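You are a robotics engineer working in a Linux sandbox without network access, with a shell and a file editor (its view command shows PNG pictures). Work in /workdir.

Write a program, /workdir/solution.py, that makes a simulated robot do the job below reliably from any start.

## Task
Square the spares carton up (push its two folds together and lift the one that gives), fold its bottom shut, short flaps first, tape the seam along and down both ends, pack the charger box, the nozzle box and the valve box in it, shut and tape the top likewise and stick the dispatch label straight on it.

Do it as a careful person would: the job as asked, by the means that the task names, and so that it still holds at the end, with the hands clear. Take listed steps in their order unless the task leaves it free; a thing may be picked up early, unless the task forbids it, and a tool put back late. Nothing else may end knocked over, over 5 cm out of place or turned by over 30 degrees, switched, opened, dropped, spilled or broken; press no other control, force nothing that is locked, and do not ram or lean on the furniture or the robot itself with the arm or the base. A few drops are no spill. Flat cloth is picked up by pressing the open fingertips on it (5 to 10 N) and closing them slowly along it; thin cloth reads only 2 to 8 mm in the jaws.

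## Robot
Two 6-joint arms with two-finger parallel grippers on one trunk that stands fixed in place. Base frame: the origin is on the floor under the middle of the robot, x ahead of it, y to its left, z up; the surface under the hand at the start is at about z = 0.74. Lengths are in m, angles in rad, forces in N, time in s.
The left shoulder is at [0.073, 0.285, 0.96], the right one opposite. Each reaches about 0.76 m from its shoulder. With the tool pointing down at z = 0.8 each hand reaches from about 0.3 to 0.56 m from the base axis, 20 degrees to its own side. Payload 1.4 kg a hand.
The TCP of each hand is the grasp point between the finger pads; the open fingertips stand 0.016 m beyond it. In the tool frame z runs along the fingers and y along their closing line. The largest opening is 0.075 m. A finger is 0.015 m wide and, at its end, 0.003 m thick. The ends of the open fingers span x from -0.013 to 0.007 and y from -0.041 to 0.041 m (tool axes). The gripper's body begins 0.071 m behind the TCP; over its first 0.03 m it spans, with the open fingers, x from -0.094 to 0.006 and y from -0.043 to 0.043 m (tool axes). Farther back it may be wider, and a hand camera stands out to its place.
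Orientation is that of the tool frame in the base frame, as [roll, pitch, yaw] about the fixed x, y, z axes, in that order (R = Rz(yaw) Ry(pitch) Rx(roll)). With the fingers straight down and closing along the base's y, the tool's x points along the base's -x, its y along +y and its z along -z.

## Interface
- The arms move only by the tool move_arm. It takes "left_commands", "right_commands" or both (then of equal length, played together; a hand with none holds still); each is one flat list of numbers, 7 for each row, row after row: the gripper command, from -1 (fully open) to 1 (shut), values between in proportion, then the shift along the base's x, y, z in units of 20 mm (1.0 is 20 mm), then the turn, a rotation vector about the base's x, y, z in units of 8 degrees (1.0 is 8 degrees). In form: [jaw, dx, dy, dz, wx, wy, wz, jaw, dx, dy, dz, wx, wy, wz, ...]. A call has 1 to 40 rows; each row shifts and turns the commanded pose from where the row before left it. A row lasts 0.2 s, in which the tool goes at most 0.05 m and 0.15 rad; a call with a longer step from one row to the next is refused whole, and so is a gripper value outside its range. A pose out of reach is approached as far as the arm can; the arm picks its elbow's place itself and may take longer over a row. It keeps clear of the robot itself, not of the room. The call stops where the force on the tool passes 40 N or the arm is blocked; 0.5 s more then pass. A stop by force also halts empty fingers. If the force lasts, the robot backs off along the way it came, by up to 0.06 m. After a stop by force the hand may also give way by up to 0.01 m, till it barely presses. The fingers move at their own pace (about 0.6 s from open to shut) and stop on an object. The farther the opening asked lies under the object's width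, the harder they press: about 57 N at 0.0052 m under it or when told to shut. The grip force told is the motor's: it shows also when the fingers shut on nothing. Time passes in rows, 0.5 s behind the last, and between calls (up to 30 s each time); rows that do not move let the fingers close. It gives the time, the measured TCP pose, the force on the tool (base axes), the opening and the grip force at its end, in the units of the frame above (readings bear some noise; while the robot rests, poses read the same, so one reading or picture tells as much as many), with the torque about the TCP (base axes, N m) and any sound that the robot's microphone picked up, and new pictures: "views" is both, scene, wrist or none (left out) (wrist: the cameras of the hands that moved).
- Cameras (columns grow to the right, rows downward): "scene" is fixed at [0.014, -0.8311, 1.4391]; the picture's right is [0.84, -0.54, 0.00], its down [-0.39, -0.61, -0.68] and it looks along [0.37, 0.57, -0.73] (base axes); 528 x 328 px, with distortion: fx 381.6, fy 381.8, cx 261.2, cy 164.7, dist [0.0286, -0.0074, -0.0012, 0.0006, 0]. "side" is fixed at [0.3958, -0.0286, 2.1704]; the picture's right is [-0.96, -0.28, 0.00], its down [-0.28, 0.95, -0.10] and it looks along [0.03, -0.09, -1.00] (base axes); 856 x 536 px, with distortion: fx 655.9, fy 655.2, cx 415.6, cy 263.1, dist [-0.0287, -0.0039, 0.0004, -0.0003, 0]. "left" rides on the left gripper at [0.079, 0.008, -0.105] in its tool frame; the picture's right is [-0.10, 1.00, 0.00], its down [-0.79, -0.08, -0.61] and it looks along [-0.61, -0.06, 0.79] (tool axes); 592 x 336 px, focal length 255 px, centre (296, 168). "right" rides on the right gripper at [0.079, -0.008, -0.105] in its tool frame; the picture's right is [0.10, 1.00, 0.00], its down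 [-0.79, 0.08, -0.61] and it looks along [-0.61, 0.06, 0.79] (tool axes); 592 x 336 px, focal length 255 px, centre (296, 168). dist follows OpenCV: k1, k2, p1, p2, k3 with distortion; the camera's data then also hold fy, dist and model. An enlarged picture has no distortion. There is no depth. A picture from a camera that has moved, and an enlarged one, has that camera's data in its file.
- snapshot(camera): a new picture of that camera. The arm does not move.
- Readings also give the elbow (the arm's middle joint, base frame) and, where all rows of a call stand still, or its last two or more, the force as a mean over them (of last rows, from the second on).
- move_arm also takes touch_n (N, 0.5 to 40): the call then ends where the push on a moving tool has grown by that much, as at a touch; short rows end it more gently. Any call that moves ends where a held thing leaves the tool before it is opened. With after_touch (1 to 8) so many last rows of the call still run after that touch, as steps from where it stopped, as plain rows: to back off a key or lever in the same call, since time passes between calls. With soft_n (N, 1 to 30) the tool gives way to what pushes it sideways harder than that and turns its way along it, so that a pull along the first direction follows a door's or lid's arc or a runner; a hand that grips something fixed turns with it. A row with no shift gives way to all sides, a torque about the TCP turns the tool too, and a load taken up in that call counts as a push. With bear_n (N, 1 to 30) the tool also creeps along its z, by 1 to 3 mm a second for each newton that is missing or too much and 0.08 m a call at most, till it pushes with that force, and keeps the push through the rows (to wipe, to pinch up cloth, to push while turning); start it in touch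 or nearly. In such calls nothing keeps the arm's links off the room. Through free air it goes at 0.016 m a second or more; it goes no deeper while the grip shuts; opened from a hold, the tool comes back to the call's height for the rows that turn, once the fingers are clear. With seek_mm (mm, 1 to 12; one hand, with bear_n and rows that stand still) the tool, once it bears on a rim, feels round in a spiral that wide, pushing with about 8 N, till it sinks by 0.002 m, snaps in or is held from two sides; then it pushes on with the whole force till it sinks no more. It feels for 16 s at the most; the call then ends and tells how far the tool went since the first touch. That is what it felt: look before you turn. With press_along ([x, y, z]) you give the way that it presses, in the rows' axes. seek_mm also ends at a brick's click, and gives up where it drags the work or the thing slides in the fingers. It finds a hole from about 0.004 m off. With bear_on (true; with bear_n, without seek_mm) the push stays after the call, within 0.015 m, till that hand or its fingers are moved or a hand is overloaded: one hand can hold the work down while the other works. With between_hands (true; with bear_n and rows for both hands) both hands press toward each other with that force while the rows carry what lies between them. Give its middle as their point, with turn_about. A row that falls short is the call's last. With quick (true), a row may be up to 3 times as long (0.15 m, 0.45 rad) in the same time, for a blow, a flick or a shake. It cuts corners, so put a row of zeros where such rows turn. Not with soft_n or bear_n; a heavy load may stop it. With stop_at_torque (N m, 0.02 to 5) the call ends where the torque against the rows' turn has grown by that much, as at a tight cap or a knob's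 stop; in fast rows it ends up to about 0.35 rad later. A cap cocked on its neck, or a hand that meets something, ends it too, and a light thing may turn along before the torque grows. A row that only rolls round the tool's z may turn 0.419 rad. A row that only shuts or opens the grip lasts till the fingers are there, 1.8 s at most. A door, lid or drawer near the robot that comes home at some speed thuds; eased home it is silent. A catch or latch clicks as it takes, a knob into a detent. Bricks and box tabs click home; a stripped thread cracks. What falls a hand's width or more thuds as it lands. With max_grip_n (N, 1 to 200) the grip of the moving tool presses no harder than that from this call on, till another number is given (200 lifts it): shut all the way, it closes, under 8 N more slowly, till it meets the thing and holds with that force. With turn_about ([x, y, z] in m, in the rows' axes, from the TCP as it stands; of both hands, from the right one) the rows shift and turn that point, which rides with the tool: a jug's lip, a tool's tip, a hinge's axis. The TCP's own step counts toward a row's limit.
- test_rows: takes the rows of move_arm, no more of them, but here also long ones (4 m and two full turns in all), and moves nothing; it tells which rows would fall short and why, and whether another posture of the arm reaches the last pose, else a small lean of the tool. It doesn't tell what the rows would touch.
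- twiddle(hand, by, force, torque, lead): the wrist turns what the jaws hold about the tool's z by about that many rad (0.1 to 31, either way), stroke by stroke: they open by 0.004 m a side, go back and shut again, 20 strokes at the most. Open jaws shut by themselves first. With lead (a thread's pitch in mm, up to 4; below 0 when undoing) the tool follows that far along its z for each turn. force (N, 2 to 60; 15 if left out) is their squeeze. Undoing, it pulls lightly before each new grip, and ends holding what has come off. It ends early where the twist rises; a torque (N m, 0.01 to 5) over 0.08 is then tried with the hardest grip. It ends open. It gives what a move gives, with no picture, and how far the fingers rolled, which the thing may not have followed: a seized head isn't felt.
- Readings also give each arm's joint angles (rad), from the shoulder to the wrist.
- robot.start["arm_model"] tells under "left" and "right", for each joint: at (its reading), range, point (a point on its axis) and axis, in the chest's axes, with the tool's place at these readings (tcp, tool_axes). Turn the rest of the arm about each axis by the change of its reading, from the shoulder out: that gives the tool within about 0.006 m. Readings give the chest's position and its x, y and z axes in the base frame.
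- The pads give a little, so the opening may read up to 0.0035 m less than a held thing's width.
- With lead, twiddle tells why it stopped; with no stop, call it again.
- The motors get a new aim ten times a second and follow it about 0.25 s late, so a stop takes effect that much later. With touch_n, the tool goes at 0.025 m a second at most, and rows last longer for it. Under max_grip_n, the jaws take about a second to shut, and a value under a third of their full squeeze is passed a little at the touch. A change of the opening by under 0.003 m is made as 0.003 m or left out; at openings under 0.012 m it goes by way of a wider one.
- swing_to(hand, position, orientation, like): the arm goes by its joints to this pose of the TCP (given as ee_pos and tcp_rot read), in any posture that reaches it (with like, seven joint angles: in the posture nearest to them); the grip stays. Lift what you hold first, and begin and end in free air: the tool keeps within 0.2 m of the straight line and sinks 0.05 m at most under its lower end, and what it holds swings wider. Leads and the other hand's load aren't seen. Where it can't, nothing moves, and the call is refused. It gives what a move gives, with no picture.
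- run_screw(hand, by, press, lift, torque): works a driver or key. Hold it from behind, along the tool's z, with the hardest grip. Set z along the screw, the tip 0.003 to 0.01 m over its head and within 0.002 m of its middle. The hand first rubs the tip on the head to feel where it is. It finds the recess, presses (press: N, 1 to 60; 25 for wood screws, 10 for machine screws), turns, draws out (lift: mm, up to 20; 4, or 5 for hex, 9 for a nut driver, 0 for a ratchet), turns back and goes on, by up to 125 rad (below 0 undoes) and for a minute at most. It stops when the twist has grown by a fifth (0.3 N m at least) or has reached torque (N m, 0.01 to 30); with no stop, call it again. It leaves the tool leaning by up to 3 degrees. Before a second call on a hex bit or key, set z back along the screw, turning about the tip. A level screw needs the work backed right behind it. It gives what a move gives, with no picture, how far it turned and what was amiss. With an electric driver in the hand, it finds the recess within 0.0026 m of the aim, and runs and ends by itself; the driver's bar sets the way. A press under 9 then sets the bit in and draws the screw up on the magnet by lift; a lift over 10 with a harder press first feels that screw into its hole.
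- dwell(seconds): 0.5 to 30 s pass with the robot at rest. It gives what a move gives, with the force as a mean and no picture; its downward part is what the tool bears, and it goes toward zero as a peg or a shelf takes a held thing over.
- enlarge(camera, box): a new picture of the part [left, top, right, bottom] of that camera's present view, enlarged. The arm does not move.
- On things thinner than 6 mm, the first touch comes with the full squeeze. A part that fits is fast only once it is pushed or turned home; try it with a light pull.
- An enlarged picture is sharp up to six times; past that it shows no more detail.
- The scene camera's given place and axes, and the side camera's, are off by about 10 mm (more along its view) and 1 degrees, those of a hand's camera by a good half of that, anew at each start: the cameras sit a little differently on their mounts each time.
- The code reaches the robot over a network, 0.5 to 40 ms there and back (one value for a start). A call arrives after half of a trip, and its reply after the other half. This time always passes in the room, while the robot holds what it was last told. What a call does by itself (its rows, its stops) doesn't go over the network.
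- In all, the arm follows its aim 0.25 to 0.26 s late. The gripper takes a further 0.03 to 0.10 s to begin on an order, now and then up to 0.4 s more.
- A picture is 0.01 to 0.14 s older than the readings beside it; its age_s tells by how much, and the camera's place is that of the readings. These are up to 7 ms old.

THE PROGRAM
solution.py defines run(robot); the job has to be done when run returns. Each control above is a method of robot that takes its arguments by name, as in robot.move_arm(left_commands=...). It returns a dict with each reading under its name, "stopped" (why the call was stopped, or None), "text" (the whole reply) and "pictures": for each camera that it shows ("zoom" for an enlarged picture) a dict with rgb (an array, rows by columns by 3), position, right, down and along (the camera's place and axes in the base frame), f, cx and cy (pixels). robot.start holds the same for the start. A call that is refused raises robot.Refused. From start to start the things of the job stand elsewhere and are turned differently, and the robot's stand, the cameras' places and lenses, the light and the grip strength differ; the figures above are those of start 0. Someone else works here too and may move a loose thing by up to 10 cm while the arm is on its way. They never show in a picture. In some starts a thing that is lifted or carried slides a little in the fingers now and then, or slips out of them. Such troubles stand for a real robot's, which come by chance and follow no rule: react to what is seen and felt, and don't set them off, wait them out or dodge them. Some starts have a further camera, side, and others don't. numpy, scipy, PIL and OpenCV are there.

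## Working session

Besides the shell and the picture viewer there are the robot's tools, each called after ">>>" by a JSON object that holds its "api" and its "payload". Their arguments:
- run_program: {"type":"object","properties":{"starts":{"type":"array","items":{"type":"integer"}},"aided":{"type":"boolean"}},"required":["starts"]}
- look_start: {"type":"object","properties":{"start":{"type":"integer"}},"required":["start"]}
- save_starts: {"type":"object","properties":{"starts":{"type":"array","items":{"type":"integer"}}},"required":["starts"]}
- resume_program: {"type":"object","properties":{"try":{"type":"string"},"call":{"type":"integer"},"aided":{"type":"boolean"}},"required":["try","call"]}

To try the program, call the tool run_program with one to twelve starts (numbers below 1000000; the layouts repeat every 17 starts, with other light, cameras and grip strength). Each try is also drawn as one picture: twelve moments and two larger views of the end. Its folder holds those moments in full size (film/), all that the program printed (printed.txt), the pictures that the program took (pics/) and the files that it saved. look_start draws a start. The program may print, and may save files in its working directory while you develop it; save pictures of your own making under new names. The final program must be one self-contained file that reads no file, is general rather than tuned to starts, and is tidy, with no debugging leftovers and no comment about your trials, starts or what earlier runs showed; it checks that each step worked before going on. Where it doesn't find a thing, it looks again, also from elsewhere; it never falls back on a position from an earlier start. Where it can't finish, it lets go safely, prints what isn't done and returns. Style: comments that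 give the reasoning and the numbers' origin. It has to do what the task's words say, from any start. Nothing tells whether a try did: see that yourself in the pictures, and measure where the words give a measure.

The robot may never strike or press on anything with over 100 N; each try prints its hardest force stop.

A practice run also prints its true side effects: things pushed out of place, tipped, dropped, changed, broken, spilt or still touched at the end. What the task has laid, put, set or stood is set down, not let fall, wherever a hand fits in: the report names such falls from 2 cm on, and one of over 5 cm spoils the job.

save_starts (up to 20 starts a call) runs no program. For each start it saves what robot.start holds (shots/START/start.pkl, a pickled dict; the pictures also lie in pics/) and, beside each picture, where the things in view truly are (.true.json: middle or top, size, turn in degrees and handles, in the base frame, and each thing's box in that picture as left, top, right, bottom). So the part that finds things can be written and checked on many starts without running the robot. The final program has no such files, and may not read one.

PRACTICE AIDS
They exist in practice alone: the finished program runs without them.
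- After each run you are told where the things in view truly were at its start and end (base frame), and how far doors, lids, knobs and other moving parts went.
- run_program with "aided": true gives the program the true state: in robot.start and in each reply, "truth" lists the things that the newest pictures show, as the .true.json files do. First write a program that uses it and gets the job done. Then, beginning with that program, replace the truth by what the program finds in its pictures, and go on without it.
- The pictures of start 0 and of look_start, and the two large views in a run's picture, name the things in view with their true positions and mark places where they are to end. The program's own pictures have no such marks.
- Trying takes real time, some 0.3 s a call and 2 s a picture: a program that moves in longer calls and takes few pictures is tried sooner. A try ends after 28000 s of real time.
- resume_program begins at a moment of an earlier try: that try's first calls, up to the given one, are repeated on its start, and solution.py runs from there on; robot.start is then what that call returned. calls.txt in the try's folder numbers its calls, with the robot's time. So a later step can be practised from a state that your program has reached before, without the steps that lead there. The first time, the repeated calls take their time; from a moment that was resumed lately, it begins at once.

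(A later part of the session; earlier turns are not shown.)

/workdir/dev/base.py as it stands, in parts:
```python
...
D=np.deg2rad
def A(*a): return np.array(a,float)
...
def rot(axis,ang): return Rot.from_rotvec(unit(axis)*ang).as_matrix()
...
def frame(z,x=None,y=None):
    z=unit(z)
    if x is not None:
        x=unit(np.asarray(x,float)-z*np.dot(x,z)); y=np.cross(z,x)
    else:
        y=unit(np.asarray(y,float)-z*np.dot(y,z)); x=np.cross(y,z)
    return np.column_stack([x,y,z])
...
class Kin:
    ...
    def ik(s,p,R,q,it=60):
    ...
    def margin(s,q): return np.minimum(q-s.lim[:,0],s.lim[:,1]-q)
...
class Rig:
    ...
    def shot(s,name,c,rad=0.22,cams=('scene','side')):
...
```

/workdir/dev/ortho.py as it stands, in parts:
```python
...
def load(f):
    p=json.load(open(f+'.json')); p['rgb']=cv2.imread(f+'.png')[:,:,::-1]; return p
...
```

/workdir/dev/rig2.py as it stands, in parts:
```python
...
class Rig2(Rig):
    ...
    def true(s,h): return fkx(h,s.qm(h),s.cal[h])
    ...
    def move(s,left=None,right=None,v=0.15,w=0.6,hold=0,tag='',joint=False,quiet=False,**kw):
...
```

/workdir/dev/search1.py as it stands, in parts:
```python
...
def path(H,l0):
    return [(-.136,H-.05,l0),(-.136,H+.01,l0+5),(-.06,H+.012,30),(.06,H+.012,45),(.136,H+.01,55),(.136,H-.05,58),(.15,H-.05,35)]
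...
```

```bash
cd /workdir; cat dev/kin.py; cat dev/rig2.py; cat solution.py
```

```text
import numpy as np
from scipy.spatial.transform import Rotation as Rot
X,Y,Z=np.eye(3)
def Ry(a): c,s=np.cos(a),np.sin(a); return np.array([[c,0,s],[0,1,0],[-s,0,c]])
def Rz(a): c,s=np.cos(a),np.sin(a); return np.array([[c,-s,0],[s,c,0],[0,0,1]])
def Rx(a): c,s=np.cos(a),np.sin(a); return np.array([[1,0,0],[0,c,-s],[0,s,c]])
LIM=np.array([[-2.58309, 3.01942], [-1.53589, 2.05949], [0.03491, 3.05433], [-1.53589, 1.53589], [0.03491, 3.10669], [-2.05949, 2.05949]])
UP,FORE,BEND,L3,L4,OFF=0.264,np.hypot(.245,.06),np.arctan2(.06,.245),0.074,0.1663,0.044
TOOL=np.column_stack([-Z,Y,X])
def chain(h,q):
    sg=1 if h=='right' else -1
    b=np.array([.06,-sg*.3,.96]); R1=Rz(sg*q[0]); sh=b+R1[:,0]*.02
    R2=R1@Ry(q[1]); el=sh+R2[:,2]*UP
    R3=R2@Ry(q[2]-np.pi/2); wr=el+R3@np.array([.245,0,.06])
    R4=R3@Ry(q[3]); w5=wr+R4[:,0]*L3
    R5=R4@Rz(-sg*(q[4]-np.pi/2)); R6=R5@Rx(sg*q[5])
    p=w5+R6@np.array([L4,0,-OFF])
    return p,R6@TOOL,np.array([b,sh,el,wr,w5,w5]),np.array([sg*Z,R1[:,1],R1[:,1],R1[:,1],-sg*R4[:,2],sg*R5[:,0]])
def fk(h,q): return chain(h,q)[:2]
def jac(h,q):
    p,R,pts,ax=chain(h,q); return np.vstack([np.cross(ax,p-pts).T,ax.T])
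def ik(h,p,R):
    """returns q, and reach slack (m; negative: out of reach)"""
    sg=1 if h=='right' else -1
    w5=p-R[:,2]*L4-R[:,0]*OFF-np.array([.06,-sg*.3,.96])
    a=np.arctan2(w5[1],w5[0]); R6=Rz(-a)@R@TOOL.T
    z=R6[:,0]; pitch=np.arctan2(-z[2],z[0])
    if pitch<-2: pitch+=2*np.pi
    yaw=np.arcsin(np.clip(z[1],-1,1))
    M=Rz(-yaw)@Ry(-pitch)@R6; roll=np.arctan2(M[2,1],M[1,1])
    r=np.hypot(w5[0],w5[1])-.02-L3*np.cos(pitch); hgt=w5[2]+L3*np.sin(pitch)
    d=np.hypot(r,hgt); slack=UP+FORE-d
    c=np.clip((d*d-UP**2-FORE**2)/(2*UP*FORE),-1,1); e=np.arccos(c)
    q2=np.arctan2(r,hgt)-np.arctan2(FORE*np.sin(e),UP+FORE*c)
    q3=e+BEND
    q4=pitch-(q2+q3-np.pi/2)
    return np.array([sg*a,q2,q3,q4,np.pi/2-sg*yaw,sg*roll]),slack
def margin(q): return np.minimum(q-LIM[:,0],LIM[:,1]-q)
from base import *
import kin
def fkx(h,q,x):
    sg=1 if h=='right' else -1
    q=q+x['off']; dp=x['dp'].reshape(6,3)
    if 'E' not in x: x['E']=Rot.from_rotvec(x['dr'].reshape(6,3)).as_matrix()
    E=x['E']
    p=A(.06,-sg*.3,.96)+dp[0]; R=E[0]@kin.Rz(sg*q[0])
    p=p+R@(A(.02,0,0)+dp[1]); R=R@E[1]@kin.Ry(q[1])
    p=p+R@(A(0,0,.264)+dp[2]); R=R@E[2]@kin.Ry(q[2]-np.pi/2)
    p=p+R@(A(.245,0,.06)+dp[3]); R=R@E[3]@kin.Ry(q[3])
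    p=p+R@(A(.074,0,0)+dp[4]); R=R@E[4]@kin.Rz(-sg*(q[4]-np.pi/2))
    p=p+R@dp[5]; R=R@E[5]@kin.Rx(sg*q[5])
    return p+R@A(.1663,0,-.044),R@kin.TOOL
LAG=A(.006,.013,.013,.017,.017,.016)
KP=A(80,80,80,10,10,10)
class Rig2(Rig):
    def __init__(s,robot,layout,state=None):
        s.des=None; s.F={h:np.zeros(3) for h in('left','right')}; s.fpt={h:A(0,0,TIP) for h in s.F}
        Rig.__init__(s,robot,state)
        cal=pickle.load(open('/workdir/dev/cal.pkl','rb')); s.cal={h:cal[(layout,h)] for h in s.cmd}
        if s.des is None:
            s.des={h:s.true(h) for h in s.cmd}; s.dir={h:np.zeros(6) for h in s.cmd}; s.bias={h:np.zeros(6) for h in s.cmd}
            s.qd={h:s.qm(h) for h in s.cmd}; s.load={h:None for h in s.cmd}
    def save(s):
        pickle.dump({k:getattr(s,k) for k in('cmd','jaw','mem','cams','model','n','des','dir','bias','qd','load','F','fpt')},open(f'state_{s.n}.pkl','wb'))
    def qm(s,h): return kin.ik(h,*s.pose(h))[0]
    def true(s,h): return fkx(h,s.qm(h),s.cal[h])
    def toq(s,h,p,R):
        pr,Rr=p,R
        for _ in range(3):
            q,sl=kin.ik(h,pr,Rr); pt,Rt=fkx(h,q,s.cal[h]); pn,Rn=kin.fk(h,q); pr=p+pn-pt; Rr=R@Rt.T@Rn
        return kin.ik(h,pr,Rr)
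    def show(s,h,tag=''):
        p,R=s.true(h); c,C=s.des[h]
        s.log(tag,h[0],p,'err',np.round((p-c)*1e3).astype(int),'deg',np.round(np.degrees(rv(R@C.T)),1),'F',np.round(s.r[h+'_ft_force']).astype(int),'w%.1f'%(s.r[h+'_gripper_width']*1e3),'q',np.round(s.q(h),2))
    def qcmd(s,h,q,F=None):
        q2=q+LAG*s.dir[h]+s.bias[h]
        if s.load[h] is not None:
            m,c=s.load[h]; p,R,pts,ax=kin.chain(h,q)
            q2=q2+np.einsum('ij,ij->i',ax,np.cross(p+R@c-pts,Z*9.8*m))/KP
        if F is not None and F.any():
            p,R,pts,ax=kin.chain(h,q); q2=q2+np.einsum('ij,ij->i',ax,np.cross(p+R@s.fpt[h]-pts,F))/KP
        return np.clip(q2,kin.LIM[:,0]+.005,kin.LIM[:,1]-.005)
    def move(s,left=None,right=None,v=0.15,w=0.6,hold=0,tag='',joint=False,quiet=False,**kw):
        way={h:(x if isinstance(x,list) else [x]) for h,x in(('left',left),('right',right)) if x is not None}
        n=max(len(x) for x in way.values()); path={h:[] for h in way}
        cur={h:s.des[h] for h in way}; jaw=dict(s.jaw); warn=set(); F0=dict(s.F); F1=dict(s.F)
        for i in range(n):
            seg={}; k=1
            for h,x in way.items():
                t=x[min(i,len(x)-1)]
                p=cur[h][0] if t[0] is None else np.array(t[0],float); R=cur[h][1] if t[1] is None else t[1]
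                if len(t)>2 and t[2] is not None: jaw[h]=t[2]
                F0[h]=F1[h]
                if len(t)>3 and t[3] is not None: F1[h]=np.array(t[3],float); k=max(k,int(np.linalg.norm(F1[h]-F0[h])/4))
                seg[h]=(cur[h],(p,R),p-cur[h][0],rv(R@cur[h][1].T)); cur[h]=(p,R)
                k=max(k,int(np.ceil(max(np.linalg.norm(seg[h][2])/(v*.2),np.linalg.norm(seg[h][3])/(w*.2))-1e-6)))
            for h in way:
                a,b,dp,dr=seg[h]
                if joint: qa,qb=s.toq(h,*a)[0],s.toq(h,*b)[0]
                for j in range(1,k+1):
                    if joint: q=qa+(qb-qa)*j/k; pose=fkx(h,q,s.cal[h])
                    else:
                        pose=(a[0]+dp*j/k,Rot.from_rotvec(dr*j/k).as_matrix()@a[1]); q,sl=s.toq(h,*pose)
                        if sl<0: warn.add(h+' reach')
                    for jj in np.where(kin.margin(q)<0)[0]: warn.add(f'{h} J{jj+1}')
                    path[h].append((q,pose,jaw[h],F0[h]+(F1[h]-F0[h])*j/k))
        if warn: s.log('WARN',warn)
        for h in way: path[h]+=[path[h][-1]]*hold
        rows={h:[] for h in way}; st=[]; cmd=dict(s.cmd)
        for i in range(len(next(iter(path.values())))):
            d={}
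            for h in way:
                q,pose,jw,s.F[h]=path[h][i]
                s.dir[h]=np.clip(s.dir[h]+(q-s.qd[h])/0.003,-1,1); s.qd[h]=q
                p,R=kin.fk(h,s.qcmd(h,q,s.F[h])); d[h]=(p-cmd[h][0],rv(R@cmd[h][1].T))
            k=int(np.ceil(max(1,*[max(np.linalg.norm(a)/.049,np.linalg.norm(b)/.148) for a,b in d.values()])))
            for j in range(k):
                for h in way:
                    rows[h].append([path[h][i][2],*(d[h][0]/k/.02),*(d[h][1]/k/D(8))])
                    cmd[h]=(cmd[h][0]+d[h][0]/k,Rot.from_rotvec(d[h][1]/k).as_matrix()@cmd[h][1])
                st.append(dict(cmd))
        m=len(st)
        for a in range(0,m,40):
            r=s.call('move_arm',**{h+'_commands':[float(x) for row in rows[h][a:a+40] for x in row] for h in way},**kw)
            for h in way: s.cmd[h]=st[min(a+40,m)-1][h]; s.jaw[h]=rows[h][min(a+40,m)-1][0]; s.des[h]=cur[h]
            extra=[l for l in r['text'].split('\n') if not l.startswith(('left_','right_','time_s','chest','left joints','right joints','stops so far','stopped in'))]
            if extra: s.log('TEXT',extra)
            if r['stopped']:
                s.log('STOP',r['stopped'][:70])
                for h in way: s.cmd[h]=s.pose(h); s.des[h]=s.true(h); s.qd[h]=s.qm(h); s.dir[h]*=0; s.F[h]=np.zeros(3)
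                break
        if not quiet:
            for h in way: s.show(h,tag)
        s.save()
        return r
    def trim(s,*hs):
        for h in hs: s.bias[h]=s.bias[h]-(s.qm(h)-s.qd[h])
        for h in hs:
            e=s.qd[h]-s.qm(h); flip=(np.abs(e)>0.004)&(e*s.dir[h]<0)
            s.dir[h][flip]=np.sign(e[flip]); s.bias[h][flip]-=e[flip]*0.5
        return s.move(**{h:(None,None) for h in hs},tag='trim')
    def park(s,h,q=(-.7,-.3,2.0,1.2,1.57,0)): s.move(**{h:fkx(h,np.array(q),s.cal[h])},joint=True,v=0.2,w=0.7,quiet=True)
ROLLER=A(0.136,0.053,0)
def gunR(lead,lean):
    """gun axes (f,l,axis) for travel direction lead (horizontal); lean 0: points down, 90: points against the travel"""
    lead=unit(lead); f=-Z*np.cos(D(lean))-lead*np.sin(D(lean)); l=lead*np.cos(D(lean))-Z*np.sin(D(lean))
    return np.column_stack([f,l,np.cross(f,l)])
def guntool(g,roller,G):
    gp,T=g.mem['grip']; return (np.asarray(roller)+G@(gp-ROLLER),G@T)
def gunnow(g):
    gp,T=g.mem['grip']; p,R=g.true('right'); G=R@T.T; return p+G@(ROLLER-gp),G
def pickgun(g,beta=25,f0=-0.058):
    h='right'
    t=g.things()['red tape gun']; a=D(t['yaw']); f=A(np.cos(a),np.sin(a),0); l=np.cross(-Z,f); c=np.array(t['centre'])
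    G=np.column_stack([f,l,-Z]); gp=A(f0,0.0175,0.004); b=D(beta); T=frame(A(np.sin(b),0,np.cos(b)),x=-X)
    g.mem['grip']=(gp,T); p=c+G@gp; R=G@T; g.mem['gunhome']=(p,R)
    g.move(right=(p-R[:,2]*0.1,R,-0.5),joint=True,v=0.2)
    g.move(right=(p-R[:,2]*0.03,R)); g.move(right=(p,R),v=0.05)
    g.move(right=(p,R,1),hold=5)
    g.load[h]=(0.55,T.T@(A(0.015,0,0)-gp))
    g.move(right=(p+Z*0.12,R),v=0.08)
def pickrev(g,c,yaw,beta=15,f0=-0.048,turn=15):
    h='right'
    def GG(a): f=A(np.cos(D(a)),np.sin(D(a)),0); return np.column_stack([f,np.cross(-Z,f),-Z])
    gp=A(f0,0.0175,0.002); b=D(beta); T=frame(A(np.sin(b),0,np.cos(b)),x=X)
    g.mem['grip']=(gp,T); p=np.array(c)+GG(yaw)@gp; R=GG(yaw+turn)@T; g.mem['gunhome']=(p,R)
    g.move(right=(p-R[:,2]*0.1,R,-0.7,np.zeros(3)),joint=True,v=0.2,quiet=True)
    g.move(right=(p-R[:,2]*0.03,R),quiet=True); g.move(right=(p,R),v=0.05)
    g.move(right=(p,R,1),hold=5)
    g.load[h]=(0.55,T.T@(A(0.015,0,0)-gp)); g.fpt[h]=T.T@(ROLLER-gp)
    g.move(right=(p+Z*0.12,R),v=0.08)
def gshow(g,tag=''):
    r,G=gunnow(g); t=g.things().get('red tape gun')
    g.log(tag,'roller',r,'axis',G[:,2],'lean %.0f'%np.degrees(np.arctan2(-G[2,1],-G[2,0])),'F',np.round(g.r['right_ft_force']).astype(int),'w%.1f'%(g.r['right_gripper_width']*1e3),'' if t is None else ('dtruth',np.round((np.array(t['centre'])-(r-G@ROLLER))*1e3)))
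def lead_of(gam): return A(np.cos(D(gam)),np.sin(D(gam)),0)
PALM={'left':(60,-1,20),'right':(45,1,12)}
def palm(h,C,gam,t,half=0.1235,F=0,jaw=-1):
    inw,side,n0=PALM[h]; lead=lead_of(gam); w=np.cross(lead,Z); i=lead if h=='right' else -lead
    n=D(n0+t); z=i*np.sin(D(inw))+(w*np.cos(n)-Z*np.sin(n))*np.cos(D(inw)); R=frame(z,x=i*side)
    edge=(0.007 if side>0 else -0.013)
    return (*tipose(C-i*half-R[:,0]*edge,R),jaw,i*F)
def cstate(g,tag=''):
    g.call('snapshot',camera='side'); g.truth(tag)
import sys; sys.path.insert(0,'/workdir/dev')
from rig2 import *
def run(robot):
    g=Rig2(robot,10); out=[]
    g.park('left')
    for i,(x,jaw) in enumerate(((-Z,-1),(-Z,1),(Y,-1))):
        R=frame(X,x=x); p=A(0.52,-0.3,0.98)
        g.move(right=(p,R,jaw),joint=True,hold=4); g.trim('right')
        pic=g.zoom('side',p-X*0.1,0.14); out.append((pic,g.true('right')))
    pickle.dump(out,open('hand.pkl','wb'))
```

View /workdir/start0/pics/000_scene.png

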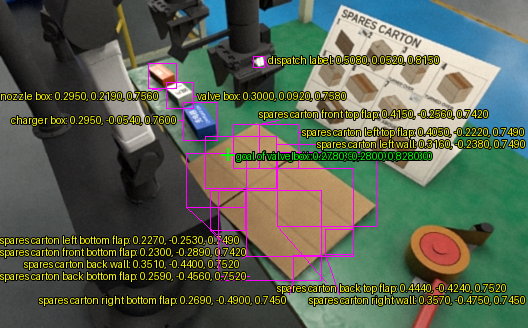

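View /workdir/start0/pics/000_side.png

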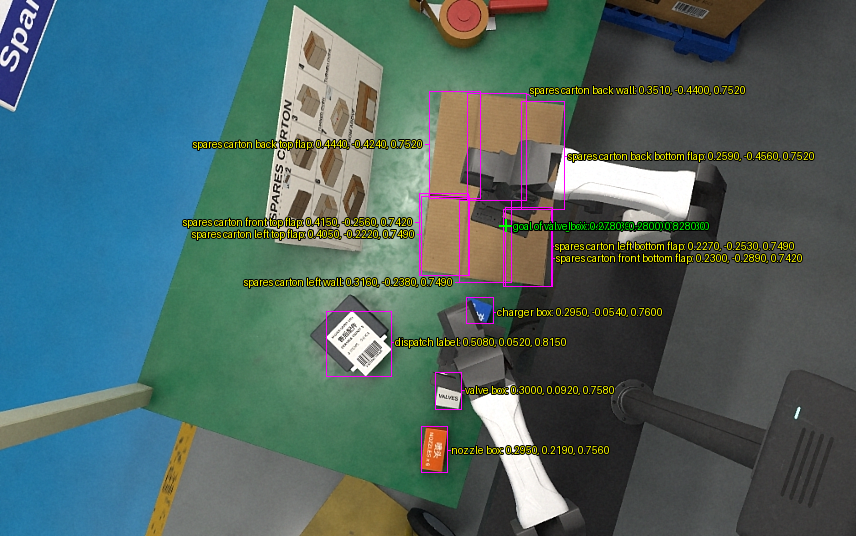

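View /workdir/pics/layouts.png

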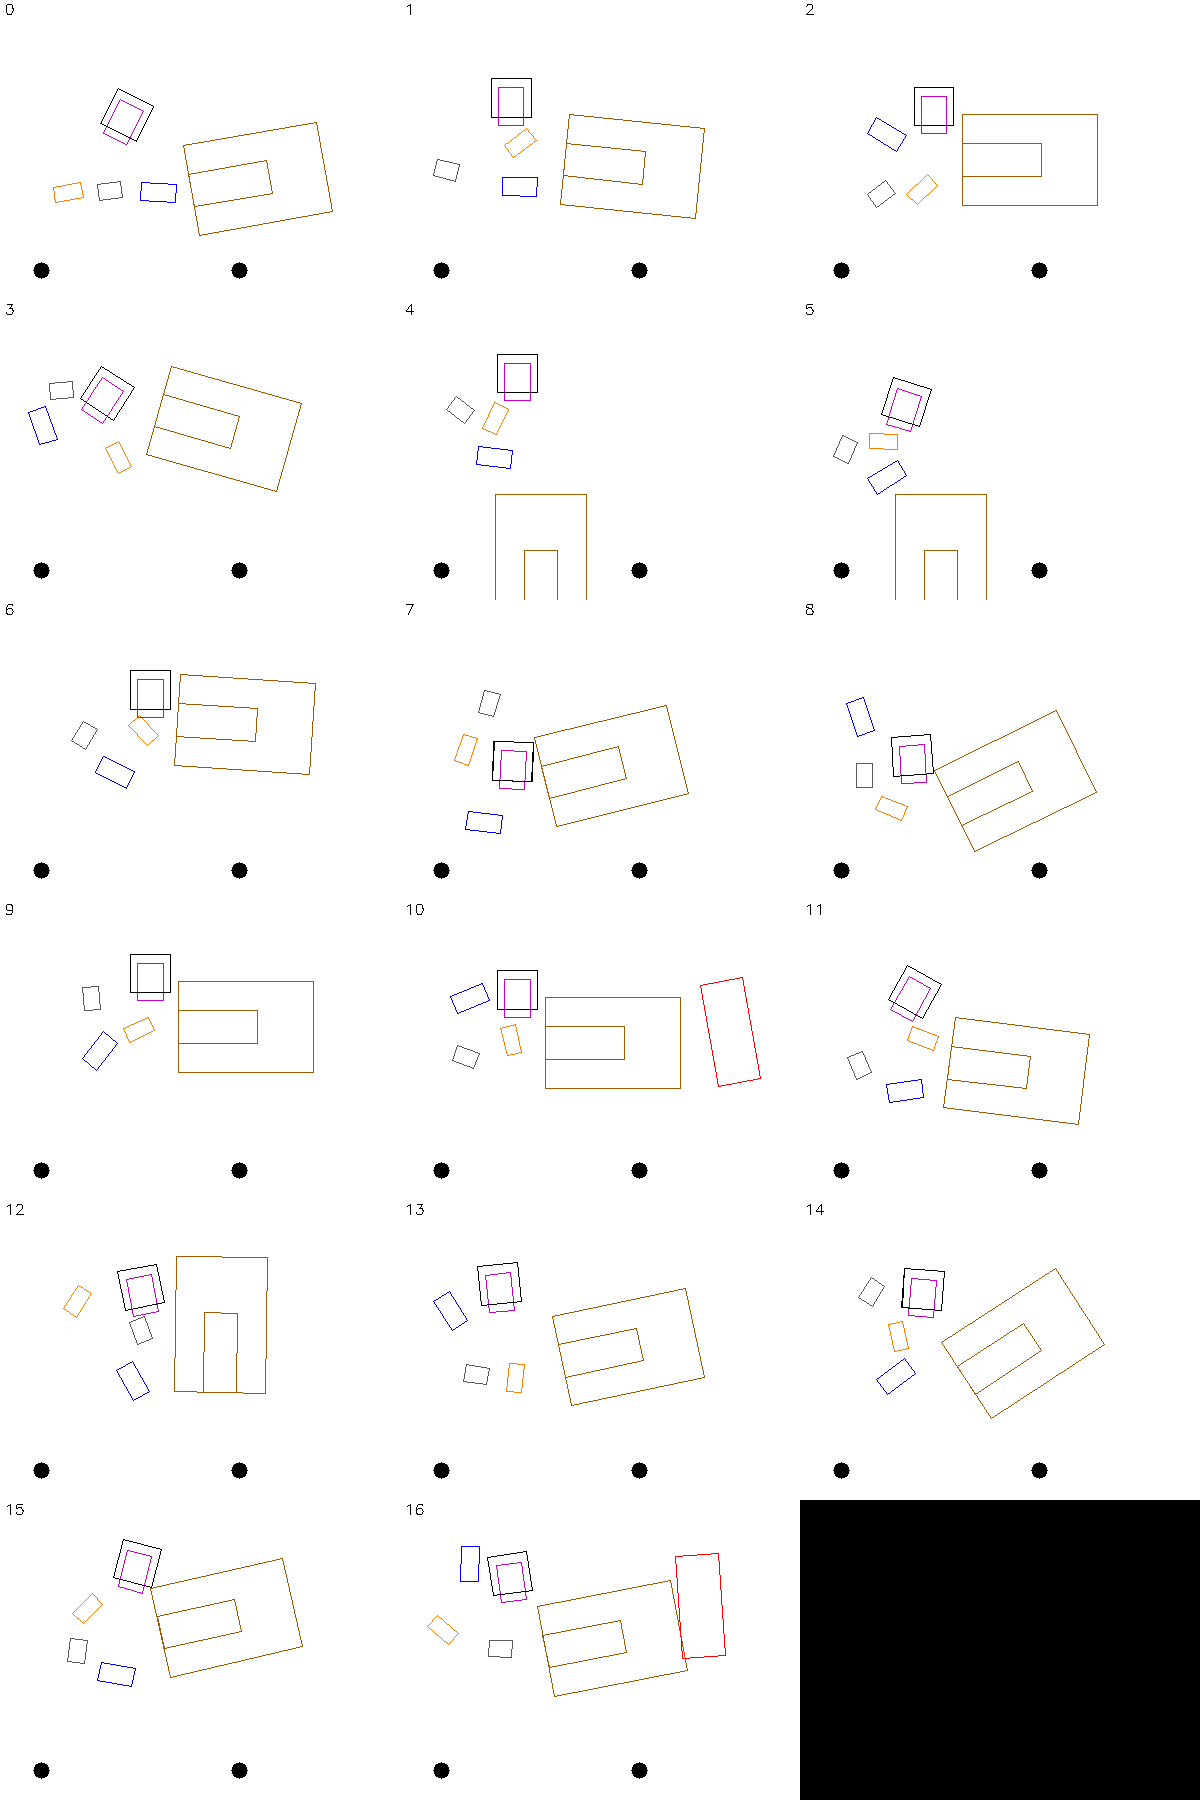

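```bash
cd /workdir; ls shots/10 shots/10/*; python3 -c "
import json
for t in json.load(open('shots/10/pics/000_side.true.json')) if isinstance(json.load(open('shots/10/pics/000_side.true.json')),list) else json.load(open('shots/10/pics/000_side.true.json')).items(): print(t)
"; ls runs; ls runs/019_start10 | head -50; cat dev/search1.py
```

```text
shots/10/start.pkl

shots/10:
pics
start.pkl

shots/10/pics:
000_left.json
000_left.png
000_left.true.json
000_right.json
000_right.png
000_right.true.json
000_scene.json
000_scene.png
000_scene.true.json
000_side.json
000_side.png
000_side.true.json
('time_s', 0.0)
('things', [{'name': 'spares carton', 'centre': [0.445, -0.135, 0.742], 'size': [0.24, 0.101, 0.004], 'yaw': -90.0, 'tilt': 0, 'foot_top_z': [0.74, 0.743]}, {'name': 'charger box', 'centre': [0.581, 0.213, 0.76], 'size': [0.105, 0.055, 0.04], 'yaw': -68.0, 'tilt': 0, 'foot_top_z': [0.74, 0.78], 'box': [512, 354, 587, 410]}, {'name': 'spares carton inside', 'top': [0.4, -0.135, 0.828], 'size': [0.228, 0.158], 'yaw': -90.0}, {'name': 'nozzle box', 'centre': [0.454, 0.089, 0.756], 'size': [0.085, 0.045, 0.032], 'yaw': -167.0, 'tilt': 0, 'foot_top_z': [0.74, 0.772], 'box': [456, 280, 494, 335]}, {'name': 'valve box', 'centre': [0.403, 0.227, 0.758], 'size': [0.05, 0.07, 0.036], 'yaw': -20.0, 'tilt': 0, 'foot_top_z': [0.74, 0.776], 'box': [528, 260, 578, 304]}, {'name': 'dispatch label', 'centre': [0.58, 0.07, 0.815], 'size': [0.076, 0.114, 0.0], 'yaw': -90.0, 'tilt': 0, 'foot_top_z': [0.814, 0.816], 'box': [441, 337, 490, 410]}, {'name': 'spares carton front bottom flap', 'centre': [0.351, -0.135, 0.742], 'handles': [[0.316, -0.096, 0.742]], 'moves': 'turns', 'axis': [0.0, 1.0, 0.0], 'pivot': [0.394, -0.135, 0.742], 'now': 0.0, 'shut_open': [90.0, 0.0], 'box': [319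, 228, 416, 272]}, {'name': 'spares carton left bottom flap', 'centre': [0.355, -0.1, 0.749], 'handles': [[0.32, -0.127, 0.75]], 'moves': 'turns', 'axis': [0.0, -1.0, 0.03], 'pivot': [0.398, -0.1, 0.749], 'now': 0.0, 'shut_open': [90.0, 0.0], 'box': [322, 228, 416, 277]}, {'name': 'spares carton back bottom flap', 'centre': [0.351, -0.305, 0.752], 'handles': [[0.316, -0.344, 0.752]], 'moves': 'turns', 'axis': [0.0, -1.0, 0.0], 'pivot': [0.394, -0.305, 0.752], 'now': 0.0, 'shut_open': [90.0, 0.0], 'box': [189, 222, 321, 271]}, {'name': 'spares carton left wall', 'centre': [0.445, -0.1, 0.749], 'moves': 'turns', 'axis': [-1.0, 0.0, 0.0], 'pivot': [0.445, -0.185, 0.75], 'now': 2.0, 'shut_open': [90.0, 0.0], 'box': [316, 272, 416, 329]}, {'name': 'spares carton back wall', 'centre': [0.445, -0.305, 0.752], 'moves': 'turns', 'axis': [-1.0, 0.0, 0.0], 'pivot': [0.445, -0.425, 0.75], 'now': 178.0, 'shut_open': [90.0, 0.0], 'box': [177, 266, 321, 327]}, {'name': 'spares carton front top flap', 'centre': [0.539, -0.135, 0.742], 'handles': [[0.574, -0.135, 0.742]], 'moves': 'turns', 'axis': [0.0, -1.0, 0.0], 'pivot': [0.496, -0.135, 0.742], 'now': 0.0, 'shut_open': [90.0, 0.0], 'box': [272, 327, 411, 381]}, {'name': 'spares carton left top flap', 'centre': [0.535, -0.1, 0.749], 'handles': [[0.57, -0.1, 0.749]], 'moves': 'turns', 'axis': [0.0, 1.0, -0.03], 'pivot': [0.492, -0.1, 0.749], 'now': 0.0, 'shut_open': [90.0, 0.0], 'box': [313, 324, 412, 378]}, {'name': 'spares carton back top flap', 'centre': [0.539, -0.305, 0.752], 'handles': [[0.574, -0.305, 0.752]], 'moves': 'turns', 'axis': [0.0, 1.0, 0.0], 'pivot': [0.496, -0.305, 0.752], 'now': 0.0, 'shut_open': [90.0, 0.0], 'box': [171, 321, 314, 376]}, {'name': 'label feeder', 'centre': [0.606, 0.07, 0.777], 'size': [0.12, 0.118,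 0.075], 'yaw': -90.0, 'tilt': 0, 'foot_top_z': [0.74, 0.815], 'box': [426, 352, 505, 434]}, {'name': 'red tape gun', 'centre': [0.479, -0.576, 0.769], 'size': [0.307, 0.125, 0.058], 'yaw': 10.0, 'tilt': 0, 'foot_top_z': [0.74, 0.798], 'handles': [[0.39, -0.609, 0.769]], 'box': [39, 224, 131, 402]}])
002_start16
004_start10
005_start10
006_start15
006_start4
007_start10
007_start27
007_start9
008_start10
009_start10
010_start10
011_start10
012_start10
013_start10
014_start10
015_start10
016_start10
017_start10
018_start10
019_start10
020_start10
021_start10
022_start10
023_start10
calls.txt
film
film.png
log.txt
pics
printed.txt
shot_069.png
shot_074.png
shot_079.png
shot_083.png
shot_088.png
solution.py
state_55.pkl
state_57.pkl
state_59.pkl
state_61.pkl
state_62.pkl
state_64.pkl
state_65.pkl
state_67.pkl
state_69.pkl
state_70.pkl
state_72.pkl
state_74.pkl
state_75.pkl
state_77.pkl
state_79.pkl
state_80.pkl
state_81.pkl
state_83.pkl
state_84.pkl
state_86.pkl
state_88.pkl
truth_69.json
truth_74.json
truth_79.json
truth_83.json
truth_88.json
import sys; sys.path.insert(0,'/workdir/dev')
from rig2 import *
def grip(rev,beta):
    b=D(beta); return frame(A(np.sin(b),0,np.cos(b)),x=X if rev else -X)
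def path(H,l0):
    return [(-.136,H-.05,l0),(-.136,H+.01,l0+5),(-.06,H+.012,30),(.06,H+.012,45),(.136,H+.01,55),(.136,H-.05,58),(.15,H-.05,35)]
def score(rev,beta,c,gam,l0,f0=-0.06):
    T=grip(rev,beta); gp=A(f0,.0175,0); lead=A(np.cos(D(gam)),np.sin(D(gam)),0); m=9; worst=None
    for H in(.93,.847):
        for s,h,lam in path(H,l0):
            G=gunR(lead,lam); p=A(c[0],c[1],h)+lead*s+G@(gp-ROLLER); q,sl=kin.ik('right',p,G@T)
            mm=np.r_[kin.margin(q),sl*10]
            if mm.min()<m: m=mm.min(); worst=(int(mm.argmin())+1,H,s)
    return m,worst
for l0 in(10,-30):
  for rev in(0,1):
    for beta in(-25,0,25,45):
        o=[]
        for c in((.36,-.2),(.44,-.2),(.40,-.3)):
            sc=[(score(rev,beta,c,g,l0),g) for g in range(-180,180,10)]
            good=[g for (m,w),g in sc if m>0.1]; (m,w),g=max(sc,key=lambda x:x[0][0])
            o.append(f'{c}: best {g} m{m:.2f} J{w[0]} ok {good[:1]+good[-1:]}')
        print(l0,rev,beta,' | '.join(o))
```

```bash
cd /workdir; ls pics; ls runs/00[2-6]*/pics | head -80; cat runs/019_start10/truth_88.json | python3 -m json.tool --compact | cut -c1-4000
```

```text
a.png
gun.png
layouts.png
scene_a.png
sheet.png
side_a.png
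side_b.png
runs/002_start16/pics:
000_left.json
000_left.png
000_right.json
000_right.png
000_scene.json
000_scene.png
000_side.json
000_side.png
001_zoom.json
001_zoom.png
002_zoom.json
002_zoom.png
003_zoom.json
003_zoom.png
004_zoom.json
004_zoom.png
005_zoom.json
005_zoom.png
006_zoom.json
006_zoom.png

runs/004_start10/pics:
000_left.json
000_left.png
000_right.json
000_right.png
000_scene.json
000_scene.png
000_side.json
000_side.png
050_right.json
050_right.png

runs/005_start10/pics:
000_left.json
000_left.png
000_right.json
000_right.png
000_scene.json
000_scene.png
000_side.json
000_side.png
005_zoom.json
005_zoom.png
006_zoom.json
006_zoom.png
007_zoom.json
007_zoom.png
008_zoom.json
008_zoom.png
016_zoom.json
016_zoom.png
017_zoom.json
017_zoom.png

runs/006_start15/pics:
000_left.json
000_left.png
000_right.json
000_right.png
000_scene.json
000_scene.png
000_side.json
000_side.png

runs/006_start4/pics:
000_left.json
000_left.png
000_right.json
000_right.png
000_scene.json
000_scene.png
000_side.json
000_side.png
{"c":{"name":"spares carton","centre":[0.444,-0.168,0.742],"size":[0.24,0.101,0.004],"yaw":-94.0,"tilt":0,"foot_top_z":[0.74,0.743]},"charger box":{"name":"charger box","centre":[0.581,0.213,0.76],"size":[0.105,0.055,0.04],"yaw":-68.0,"tilt":0,"foot_top_z":[0.74,0.78]},"c inside":{"name":"spares carton inside","top":[0.4,-0.165,0.828],"size":[0.228,0.158],"yaw":-94.0},"nozzle box":{"name":"nozzle box","centre":[0.454,0.089,0.756],"size":[0.085,0.045,0.032],"yaw":-167.0,"tilt":0,"foot_top_z":[0.74,0.772]},"valve box":{"name":"valve box","centre":[0.403,0.227,0.758],"size":[0.05,0.07,0.036],"yaw":-20.0,"tilt":0,"foot_top_z":[0.74,0.776]},"dispatch label":{"name":"dispatch label","centre":[0.58,0.07,0.815],"size":[0.076,0.114,0.0],"yaw":-90.0,"tilt":0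,"foot_top_z":[0.814,0.816]},"c back wall":{"name":"spares carton back wall","centre":[0.444,-0.173,0.915],"moves":"turns","axis":[-1.0,0.06,0.0],"pivot":[0.436,-0.293,0.913],"now":91.7,"shut_open":[90.0,0.0]},"c back bottom flap":{"name":"spares carton back bottom flap","centre":[0.35,-0.167,0.915],"handles":[[0.313,-0.204,0.915]],"moves":"turns","axis":[-0.06,-1.0,0.0],"pivot":[0.393,-0.17,0.915],"now":0.0,"shut_open":[90.0,0.0]},"c back top flap":{"name":"spares carton back top flap","centre":[0.537,-0.179,0.916],"handles":[[0.572,-0.182,0.917]],"moves":"turns","axis":[0.06,1.0,0.0],"pivot":[0.494,-0.176,0.915],"now":-1.2,"shut_open":[90.0,0.0]},"c right wall":{"name":"spares carton right wall","centre":[0.436,-0.292,0.829],"moves":"turns","axis":[-1.0,0.06,0.0],"pivot":[0.436,-0.288,0.743],"now":88.3,"shut_open":[90.0,0.0]},"c right bottom flap":{"name":"spares carton right bottom flap","centre":[0.346,-0.287,0.828],"handles":[[0.312,-0.285,0.801]],"moves":"turns","axis":[0.0,0.03,-1.0],"pivot":[0.389,-0.289,0.828],"now":-0.9,"shut_open":[90.0,0.0]},"c right top flap":{"name":"spares carton right top flap","centre":[0.526,-0.298,0.828],"handles":[[0.56,-0.301,0.828]],"moves":"turns","axis":[0.0,-0.03,1.0],"pivot":[0.483,-0.295,0.828],"now":-0.1,"shut_open":[90.0,0.0]},"c left wall":{"name":"spares carton left wall","centre":[0.452,-0.049,0.829],"moves":"turns","axis":[-1.0,0.06,0.0],"pivot":[0.451,-0.053,0.914],"now":88.3,"shut_open":[90.0,0.0]},"c left bottom flap":{"name":"spares carton left bottom flap","centre":[0.362,-0.044,0.829],"handles":[[0.327,-0.044,0.856]],"moves":"turns","axis":[0.0,-0.03,1.0],"pivot":[0.405,-0.046,0.829],"now":1.3,"shut_open":[90.0,0.0]},"c front bottom flap":{"name":"spares carton front bottom flap","centre":[0.35,-0.162,0.743],"handles":[[0.318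,-0.121,0.743]],"moves":"turns","axis":[0.06,1.0,0.0],"pivot":[0.393,-0.165,0.742],"now":1.3,"shut_open":[90.0,0.0]},"c left top flap":{"name":"spares carton left top flap","centre":[0.541,-0.056,0.829],"handles":[[0.576,-0.059,0.829]],"moves":"turns","axis":[0.0,0.03,-1.0],"pivot":[0.498,-0.052,0.829],"now":1.2,"shut_open":[90.0,0.0]}}
```

View /workdir/runs/019_start10/shot_088.png

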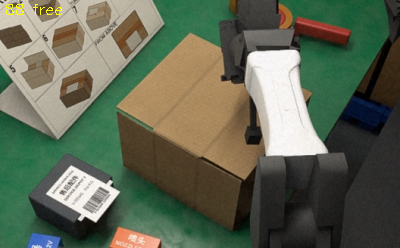

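View /workdir/runs/002_start16/pics/001_zoom.png

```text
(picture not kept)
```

View /workdir/pics/gun.png

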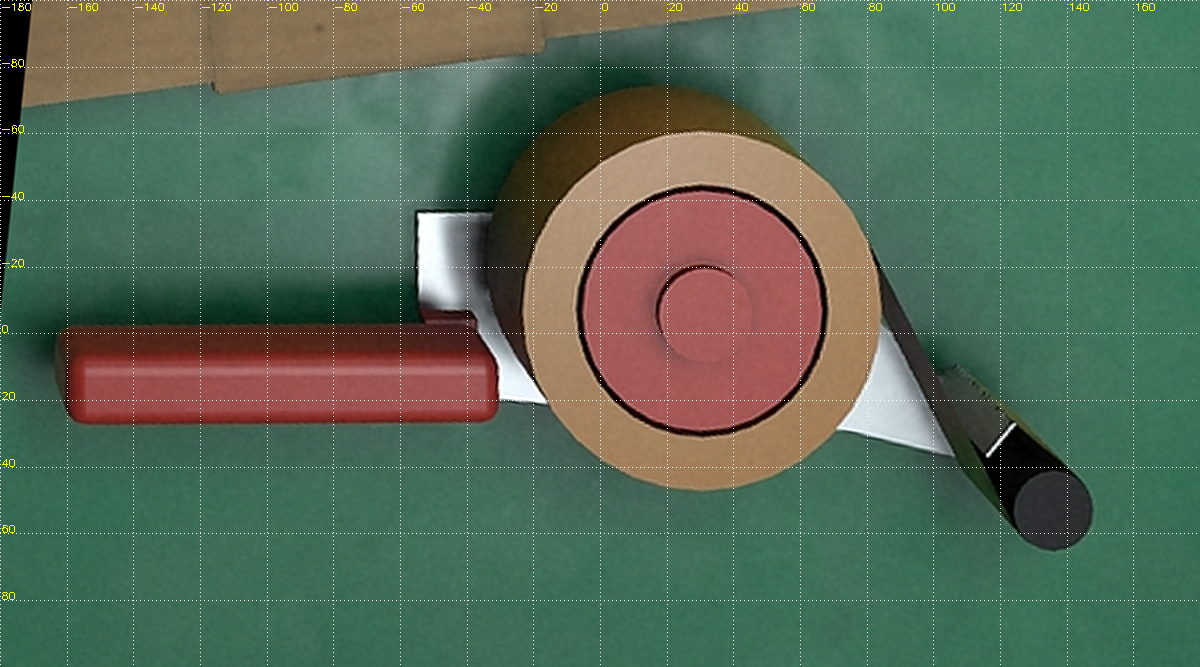

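```bash
cd /workdir; cat > dev/search3.py <<'E'
import sys; sys.path.insert(0,'/workdir/dev')
from rig2 import *
def body(yaw,t):
    u=A(np.cos(D(yaw)),np.sin(D(yaw)),0); w=np.cross(Z,u)
    return rot(-u,D(t))@np.column_stack([u,w,Z])
def flapgrip(s,al,side,depth=0.019):
    z=A(np.sin(D(al)),np.cos(D(al)),0); x=side*A(np.cos(D(al)),-np.sin(D(al)),0)
    return A(s,-0.1375+depth,0.087),frame(z,x=x)
def centre(c0,c1,t):
    f=t/90; h=0.74+0.1375*np.sin(D(t))+0.0885*np.cos(D(t))+0.01*np.sin(np.pi*f)
    return np.r_[np.array(c0)*(1-f)+np.array(c1)*f,h]
if __name__=='__main__':
  print(body(-90,90))
  for h in('left','right'):
   for c0,y0,c1,y1 in(((.45,-.2),-90,(.44,-.2),-78),((.45,-.2),-75,(.44,-.2),-75),((.42,-.27),-80,(.42,-.2),-78),((.45,-.2),-75,(.40,-.2),-75)):
    o=[]
    for s in(-.08,-.05,0,.05,.08):
      for al in range(-60,61,10):
        for side in(1,-1):
            gp,T=flapgrip(s,al,side); m=9
            for t in range(0,91,15):
                B=body(y0+(y1-y0)*t/90,t); q,sl=kin.ik(h,centre(c0,c1,t)+B@gp,B@T); mm=np.r_[kin.margin(q),sl*10]; mm[4]-=0.25
                if mm.min()<m: m=mm.min(); wj=(int(mm.argmin())+1,t)
            o.append((round(m,2),s,al,side,wj))
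    o.sort(reverse=True); print(h,c0,y0,c1,y1,o[:6])
E
python3 dev/search3.py
```

```text
[[ 0.  0.  1.]
 [-1.  0.  0.]
 [ 0. -1.  0.]]
left (0.45, -0.2) -90 (0.44, -0.2) -78 [(np.float64(0.07), -0.05, 60, -1, (4, 0)), (np.float64(0.03), -0.08, 50, -1, (4, 0)), (np.float64(-0.01), -0.08, 60, -1, (4, 0)), (np.float64(-0.14), 0, 60, -1, (7, 90)), (np.float64(-0.16), -0.05, 50, -1, (7, 90)), (np.float64(-0.32), -0.08, 40, -1, (7, 90))]
left (0.45, -0.2) -75 (0.44, -0.2) -75 [(np.float64(0.23), -0.05, 60, -1, (4, 0)), (np.float64(0.14), -0.08, 60, -1, (4, 0)), (np.float64(0.14), -0.08, 50, -1, (7, 90)), (np.float64(-0.06), 0, 60, -1, (7, 90)), (np.float64(-0.07), -0.05, 50, -1, (7, 90)), (np.float64(-0.23), -0.08, 40, -1, (7, 90))]
left (0.42, -0.27) -80 (0.42, -0.2) -78 [(np.float64(0.35), -0.05, 60, -1, (7, 90)), (np.float64(0.26), -0.08, 60, -1, (4, 0)), (np.float64(0.18), -0.08, 50, -1, (7, 90)), (np.float64(0.01), 0, 60, -1, (7, 90)), (np.float64(-0.01), -0.05, 50, -1, (7, 90)), (np.float64(-0.18), -0.08, 40, -1, (7, 90))]
left (0.45, -0.2) -75 (0.4, -0.2) -75 [(np.float64(0.23), 0, 60, -1, (7, 90)), (np.float64(0.23), -0.05, 60, -1, (4, 0)), (np.float64(0.22), -0.05, 50, -1, (7, 90)), (np.float64(0.21), -0.08, 50, -1, (4, 0)), (np.float64(0.14), -0.08, 60, -1, (4, 0)), (np.float64(0.05), -0.08, 40, -1, (7, 90))]
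right (0.45, -0.2) -90 (0.44, -0.2) -78 [(np.float64(-0.36), 0.08, 40, 1, (4, 0)), (np.float64(-0.36), 0, 20, 1, (4, 90)), (np.float64(-0.36), -0.05, 10, 1, (7, 90)), (np.float64(-0.38), 0.08, 50, 1, (4, 90)), (np.float64(-0.38), 0.08, 50, -1, (4, 90)), (np.float64(-0.38), 0.05, 40, 1, (4, 90))]
right (0.45, -0.2) -75 (0.44, -0.2) -75 [(np.float64(-0.28), -0.08, -60, -1, (4, 0)), (np.float64(-0.29), 0.08, 60, 1, (4, 0)), (np.float64(-0.4), 0.05, 50, 1, (4, 90)), (np.float64(-0.4), -0.05, -50, -1, (4, 90)), (np.float64(-0.41), -0.05, 30, 1, (4, 90)), (np.float64(-0.41), -0.08, -50, -1, (4, 0))]
right (0.42, -0.27) -80 (0.42, -0.2) -78 [(np.float64(-0.24), -0.05, -60, -1, (4, 0)), (np.float64(-0.25), -0.08, -60, 1, (5, 0)), (np.float64(-0.26), -0.08, -60, -1, (5, 0)), (np.float64(-0.31), 0, -40, -1, (4, 90)), (np.float64(-0.38), 0, -50, -1, (4, 90)), (np.float64(-0.4), 0.08, -20, -1, (4, 90))]
right (0.45, -0.2) -75 (0.4, -0.2) -75 [(np.float64(-0.23), -0.05, -60, -1, (4, 0)), (np.float64(-0.25), 0.05, 60, 1, (4, 0)), (np.float64(-0.28), -0.08, -60, -1, (4, 0)), (np.float64(-0.29), 0.08, 60, 1, (4, 0)), (np.float64(-0.29), 0, -50, -1, (4, 90)), (np.float64(-0.35), -0.05, -50, -1, (4, 0))]
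```

```bash
cd /workdir; cat >> dev/rig2.py <<'E'
def body(yaw,t):
    u=A(np.cos(D(yaw)),np.sin(D(yaw)),0); w=np.cross(Z,u)
    return rot(-u,D(t))@np.column_stack([u,w,Z])
def flapgrip(s,al,side=-1,depth=0.019,half=0.1375):
    z=A(np.sin(D(al)),np.cos(D(al)),0); x=side*A(np.cos(D(al)),-np.sin(D(al)),0)
    return A(s,-half+depth,0.087),frame(z,x=x)
def standup(g,c0,y0,c1,y1,s=-0.04,al=58,t0=12,shots=False,up=0.1375,dn=0.1375):
    gp,T=flapgrip(s,al,half=up)
    def pose(t,lift=0.0):
        f=t/90; B=body(y0+(y1-y0)*f,t); hh=0.74+dn*np.sin(D(t))+0.0885*np.cos(D(t))+lift
        c=np.r_[np.array(c0[:2])*(1-f)+np.array(c1[:2])*f,hh]
        return c+B@gp,body(y0+(y1-y0)*f,t0+t*(90-t0)/90)@T
    p,R=pose(0); w=body(y0,0)[:,1]
    g.move(left=(p-w*0.06+Z*0.06,R,-1),joint=True,v=0.2,quiet=True)
    g.move(left=(p-w*0.06,R),quiet=True); g.move(left=(p,R),v=0.06)
    if shots: g.shot('pre',p)
    g.move(left=(p,R,1),hold=4)
    g.move(left=[pose(t,0.015) for t in range(5,46,10)],v=0.08,w=0.4)
    if shots: g.shot('45',p)
    g.move(left=[pose(t,0.015) for t in range(50,91,10)],v=0.08,w=0.4)
    if shots: g.shot('90',p)
    p,R=pose(90); g.move(left=(p,R),v=0.04)
    g.move(left=(p,R,-0.2),hold=3); g.move(left=(p+Z*0.02-R[:,2]*0.06,R),v=0.08)
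E
cat > solution.py <<'E'
import sys; sys.path.insert(0,'/workdir/dev')
from rig2 import *
def run(robot):
    g=Rig2(robot,10,'/workdir/runs/019_start10/state_88.pkl')
    g.move(left=(g.des['left'][0]+A(-.05,.05,.03),None,-1,np.zeros(3)))
    standup(g,(0.444,-0.168),-94,(0.43,-0.2),-78,shots=True)
    g.shot('end',A(.43,-.2,.9))
E
```

```text
(no output)
```

>>> {"api": "resume_program", "payload": {"try": "runs/019_start10", "call": 88, "aided": true}}

```text
start 10: the program ran to its end; ended at 154 s after 18 calls; force stops 0; side effects: none; picture: runs/024_start10/film.png
truly, at the start (base frame, m): spares carton middle [0.445, -0.135, 0.742], turned -90.0 degrees; charger box middle [0.581, 0.213, 0.76], turned -68.0 degrees; spares carton inside top [0.4, -0.135, 0.828], turned -90.0 degrees; nozzle box middle [0.454, 0.089, 0.756], turned -167.0 degrees; valve box middle [0.403, 0.227, 0.758], turned -20.0 degrees; dispatch label middle [0.58, 0.07, 0.815], turned -90.0 degrees; spares carton front bottom flap middle [0.351, -0.135, 0.742], turned to 0.0 degrees (shut 90.0, open 0.0); spares carton left bottom flap middle [0.355, -0.1, 0.749], turned to 0.0 degrees (shut 90.0, open 0.0); spares carton back bottom flap middle [0.351, -0.305, 0.752], turned to 0.0 degrees (shut 90.0, open 0.0); spares carton left wall middle [0.445, -0.1, 0.749], turned to 2.0 degrees (shut 90.0, open 0.0); spares carton back wall middle [0.445, -0.305, 0.752], turned to 178.0 degrees (shut 90.0, open 0.0); spares carton front top flap middle [0.539, -0.135, 0.742], turned to 0.0 degrees (shut 90.0, open 0.0); spares carton left top flap middle [0.535, -0.1, 0.749], turned to 0.0 degrees (shut 90.0, open 0.0); spares carton back top flap middle [0.539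, -0.305, 0.752], turned to 0.0 degrees (shut 90.0, open 0.0); label feeder middle [0.606, 0.07, 0.777], turned -90.0 degrees; red tape gun middle [0.479, -0.576, 0.769], turned 10.0 degrees
truly, at the end (base frame, m): spares carton middle [0.35, -0.193, 0.876], turned -77.0 degrees; charger box middle [0.581, 0.213, 0.76], turned -68.0 degrees; spares carton inside top [0.435, -0.174, 0.921], turned -77.0 degrees; nozzle box middle [0.454, 0.089, 0.756], turned -167.0 degrees; valve box middle [0.403, 0.227, 0.758], turned -20.0 degrees; dispatch label middle [0.58, 0.07, 0.815], turned -90.0 degrees; spares carton left bottom flap middle [0.411, -0.073, 0.966], turned to 1.3 degrees (shut 90.0, open 0.0); spares carton back bottom flap middle [0.523, -0.188, 0.97], turned to 0.3 degrees (shut 90.0, open 0.0); spares carton left wall middle [0.411, -0.072, 0.876], turned to 79.0 degrees (shut 90.0, open 0.0); spares carton front bottom flap middle [0.351, -0.193, 0.97], turned to 1.1 degrees (shut 90.0, open 0.0); spares carton back wall middle [0.524, -0.188, 0.876], turned to 101.0 degrees (shut 90.0, open 0.0); spares carton right bottom flap middle [0.463, -0.31, 0.966], turned to -0.9 degrees (shut 90.0, open 0.0); spares carton left top flap middle [0.411, -0.072, 0.787], turned to 1.2 degrees (shut 90.0, open 0.0); spares carton right wall middle [0.463, -0.31, 0.876], turned to 79.0 degrees (shut 90.0, open 0.0); spares carton back top flap middle [0.524, -0.188, 0.783], turned to -0.9 degrees (shut 90.0, open 0.0); spares carton front top flap middle [0.352, -0.193, 0.783], turned to 2.0 degrees (shut 90.0, open 0.0)
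truly, parts that move: spares carton front bottom flap turns from 90 (shut) to 0 (open) degrees: 0 at the start, 0 to 1.3 on the way, 1.1 at the end; spares carton left bottom flap turns from 90 (shut) to 0 (open) degrees: 0 at the start, 0 to 1.3 on the way, 1.3 at the end; spares carton back bottom flap turns from 90 (shut) to 0 (open) degrees: 0 at the start, -7.1 to 1.6 on the way, 0.3 at the end; spares carton left wall turns from 90 (shut) to 0 (open) degrees: 2 at the start, 2 to 88.3 on the way, 79 at the end; spares carton back wall turns from 90 (shut) to 0 (open) degrees: 178 at the start, 91.7 to 178 on the way, 101 at the end; spares carton front top flap turns from 90 (shut) to 0 (open) degrees: 0 at the start, 0 to 2.2 on the way, 2 at the end; spares carton left top flap turns from 90 (shut) to 0 (open) degrees: 0 at the start, 0 to 1.2 on the way, 1.2 at the end; spares carton back top flap turns from 90 (shut) to 0 (open) degrees: 0 at the start, -1.2 to 0 on the way, -0.9 at the end
```

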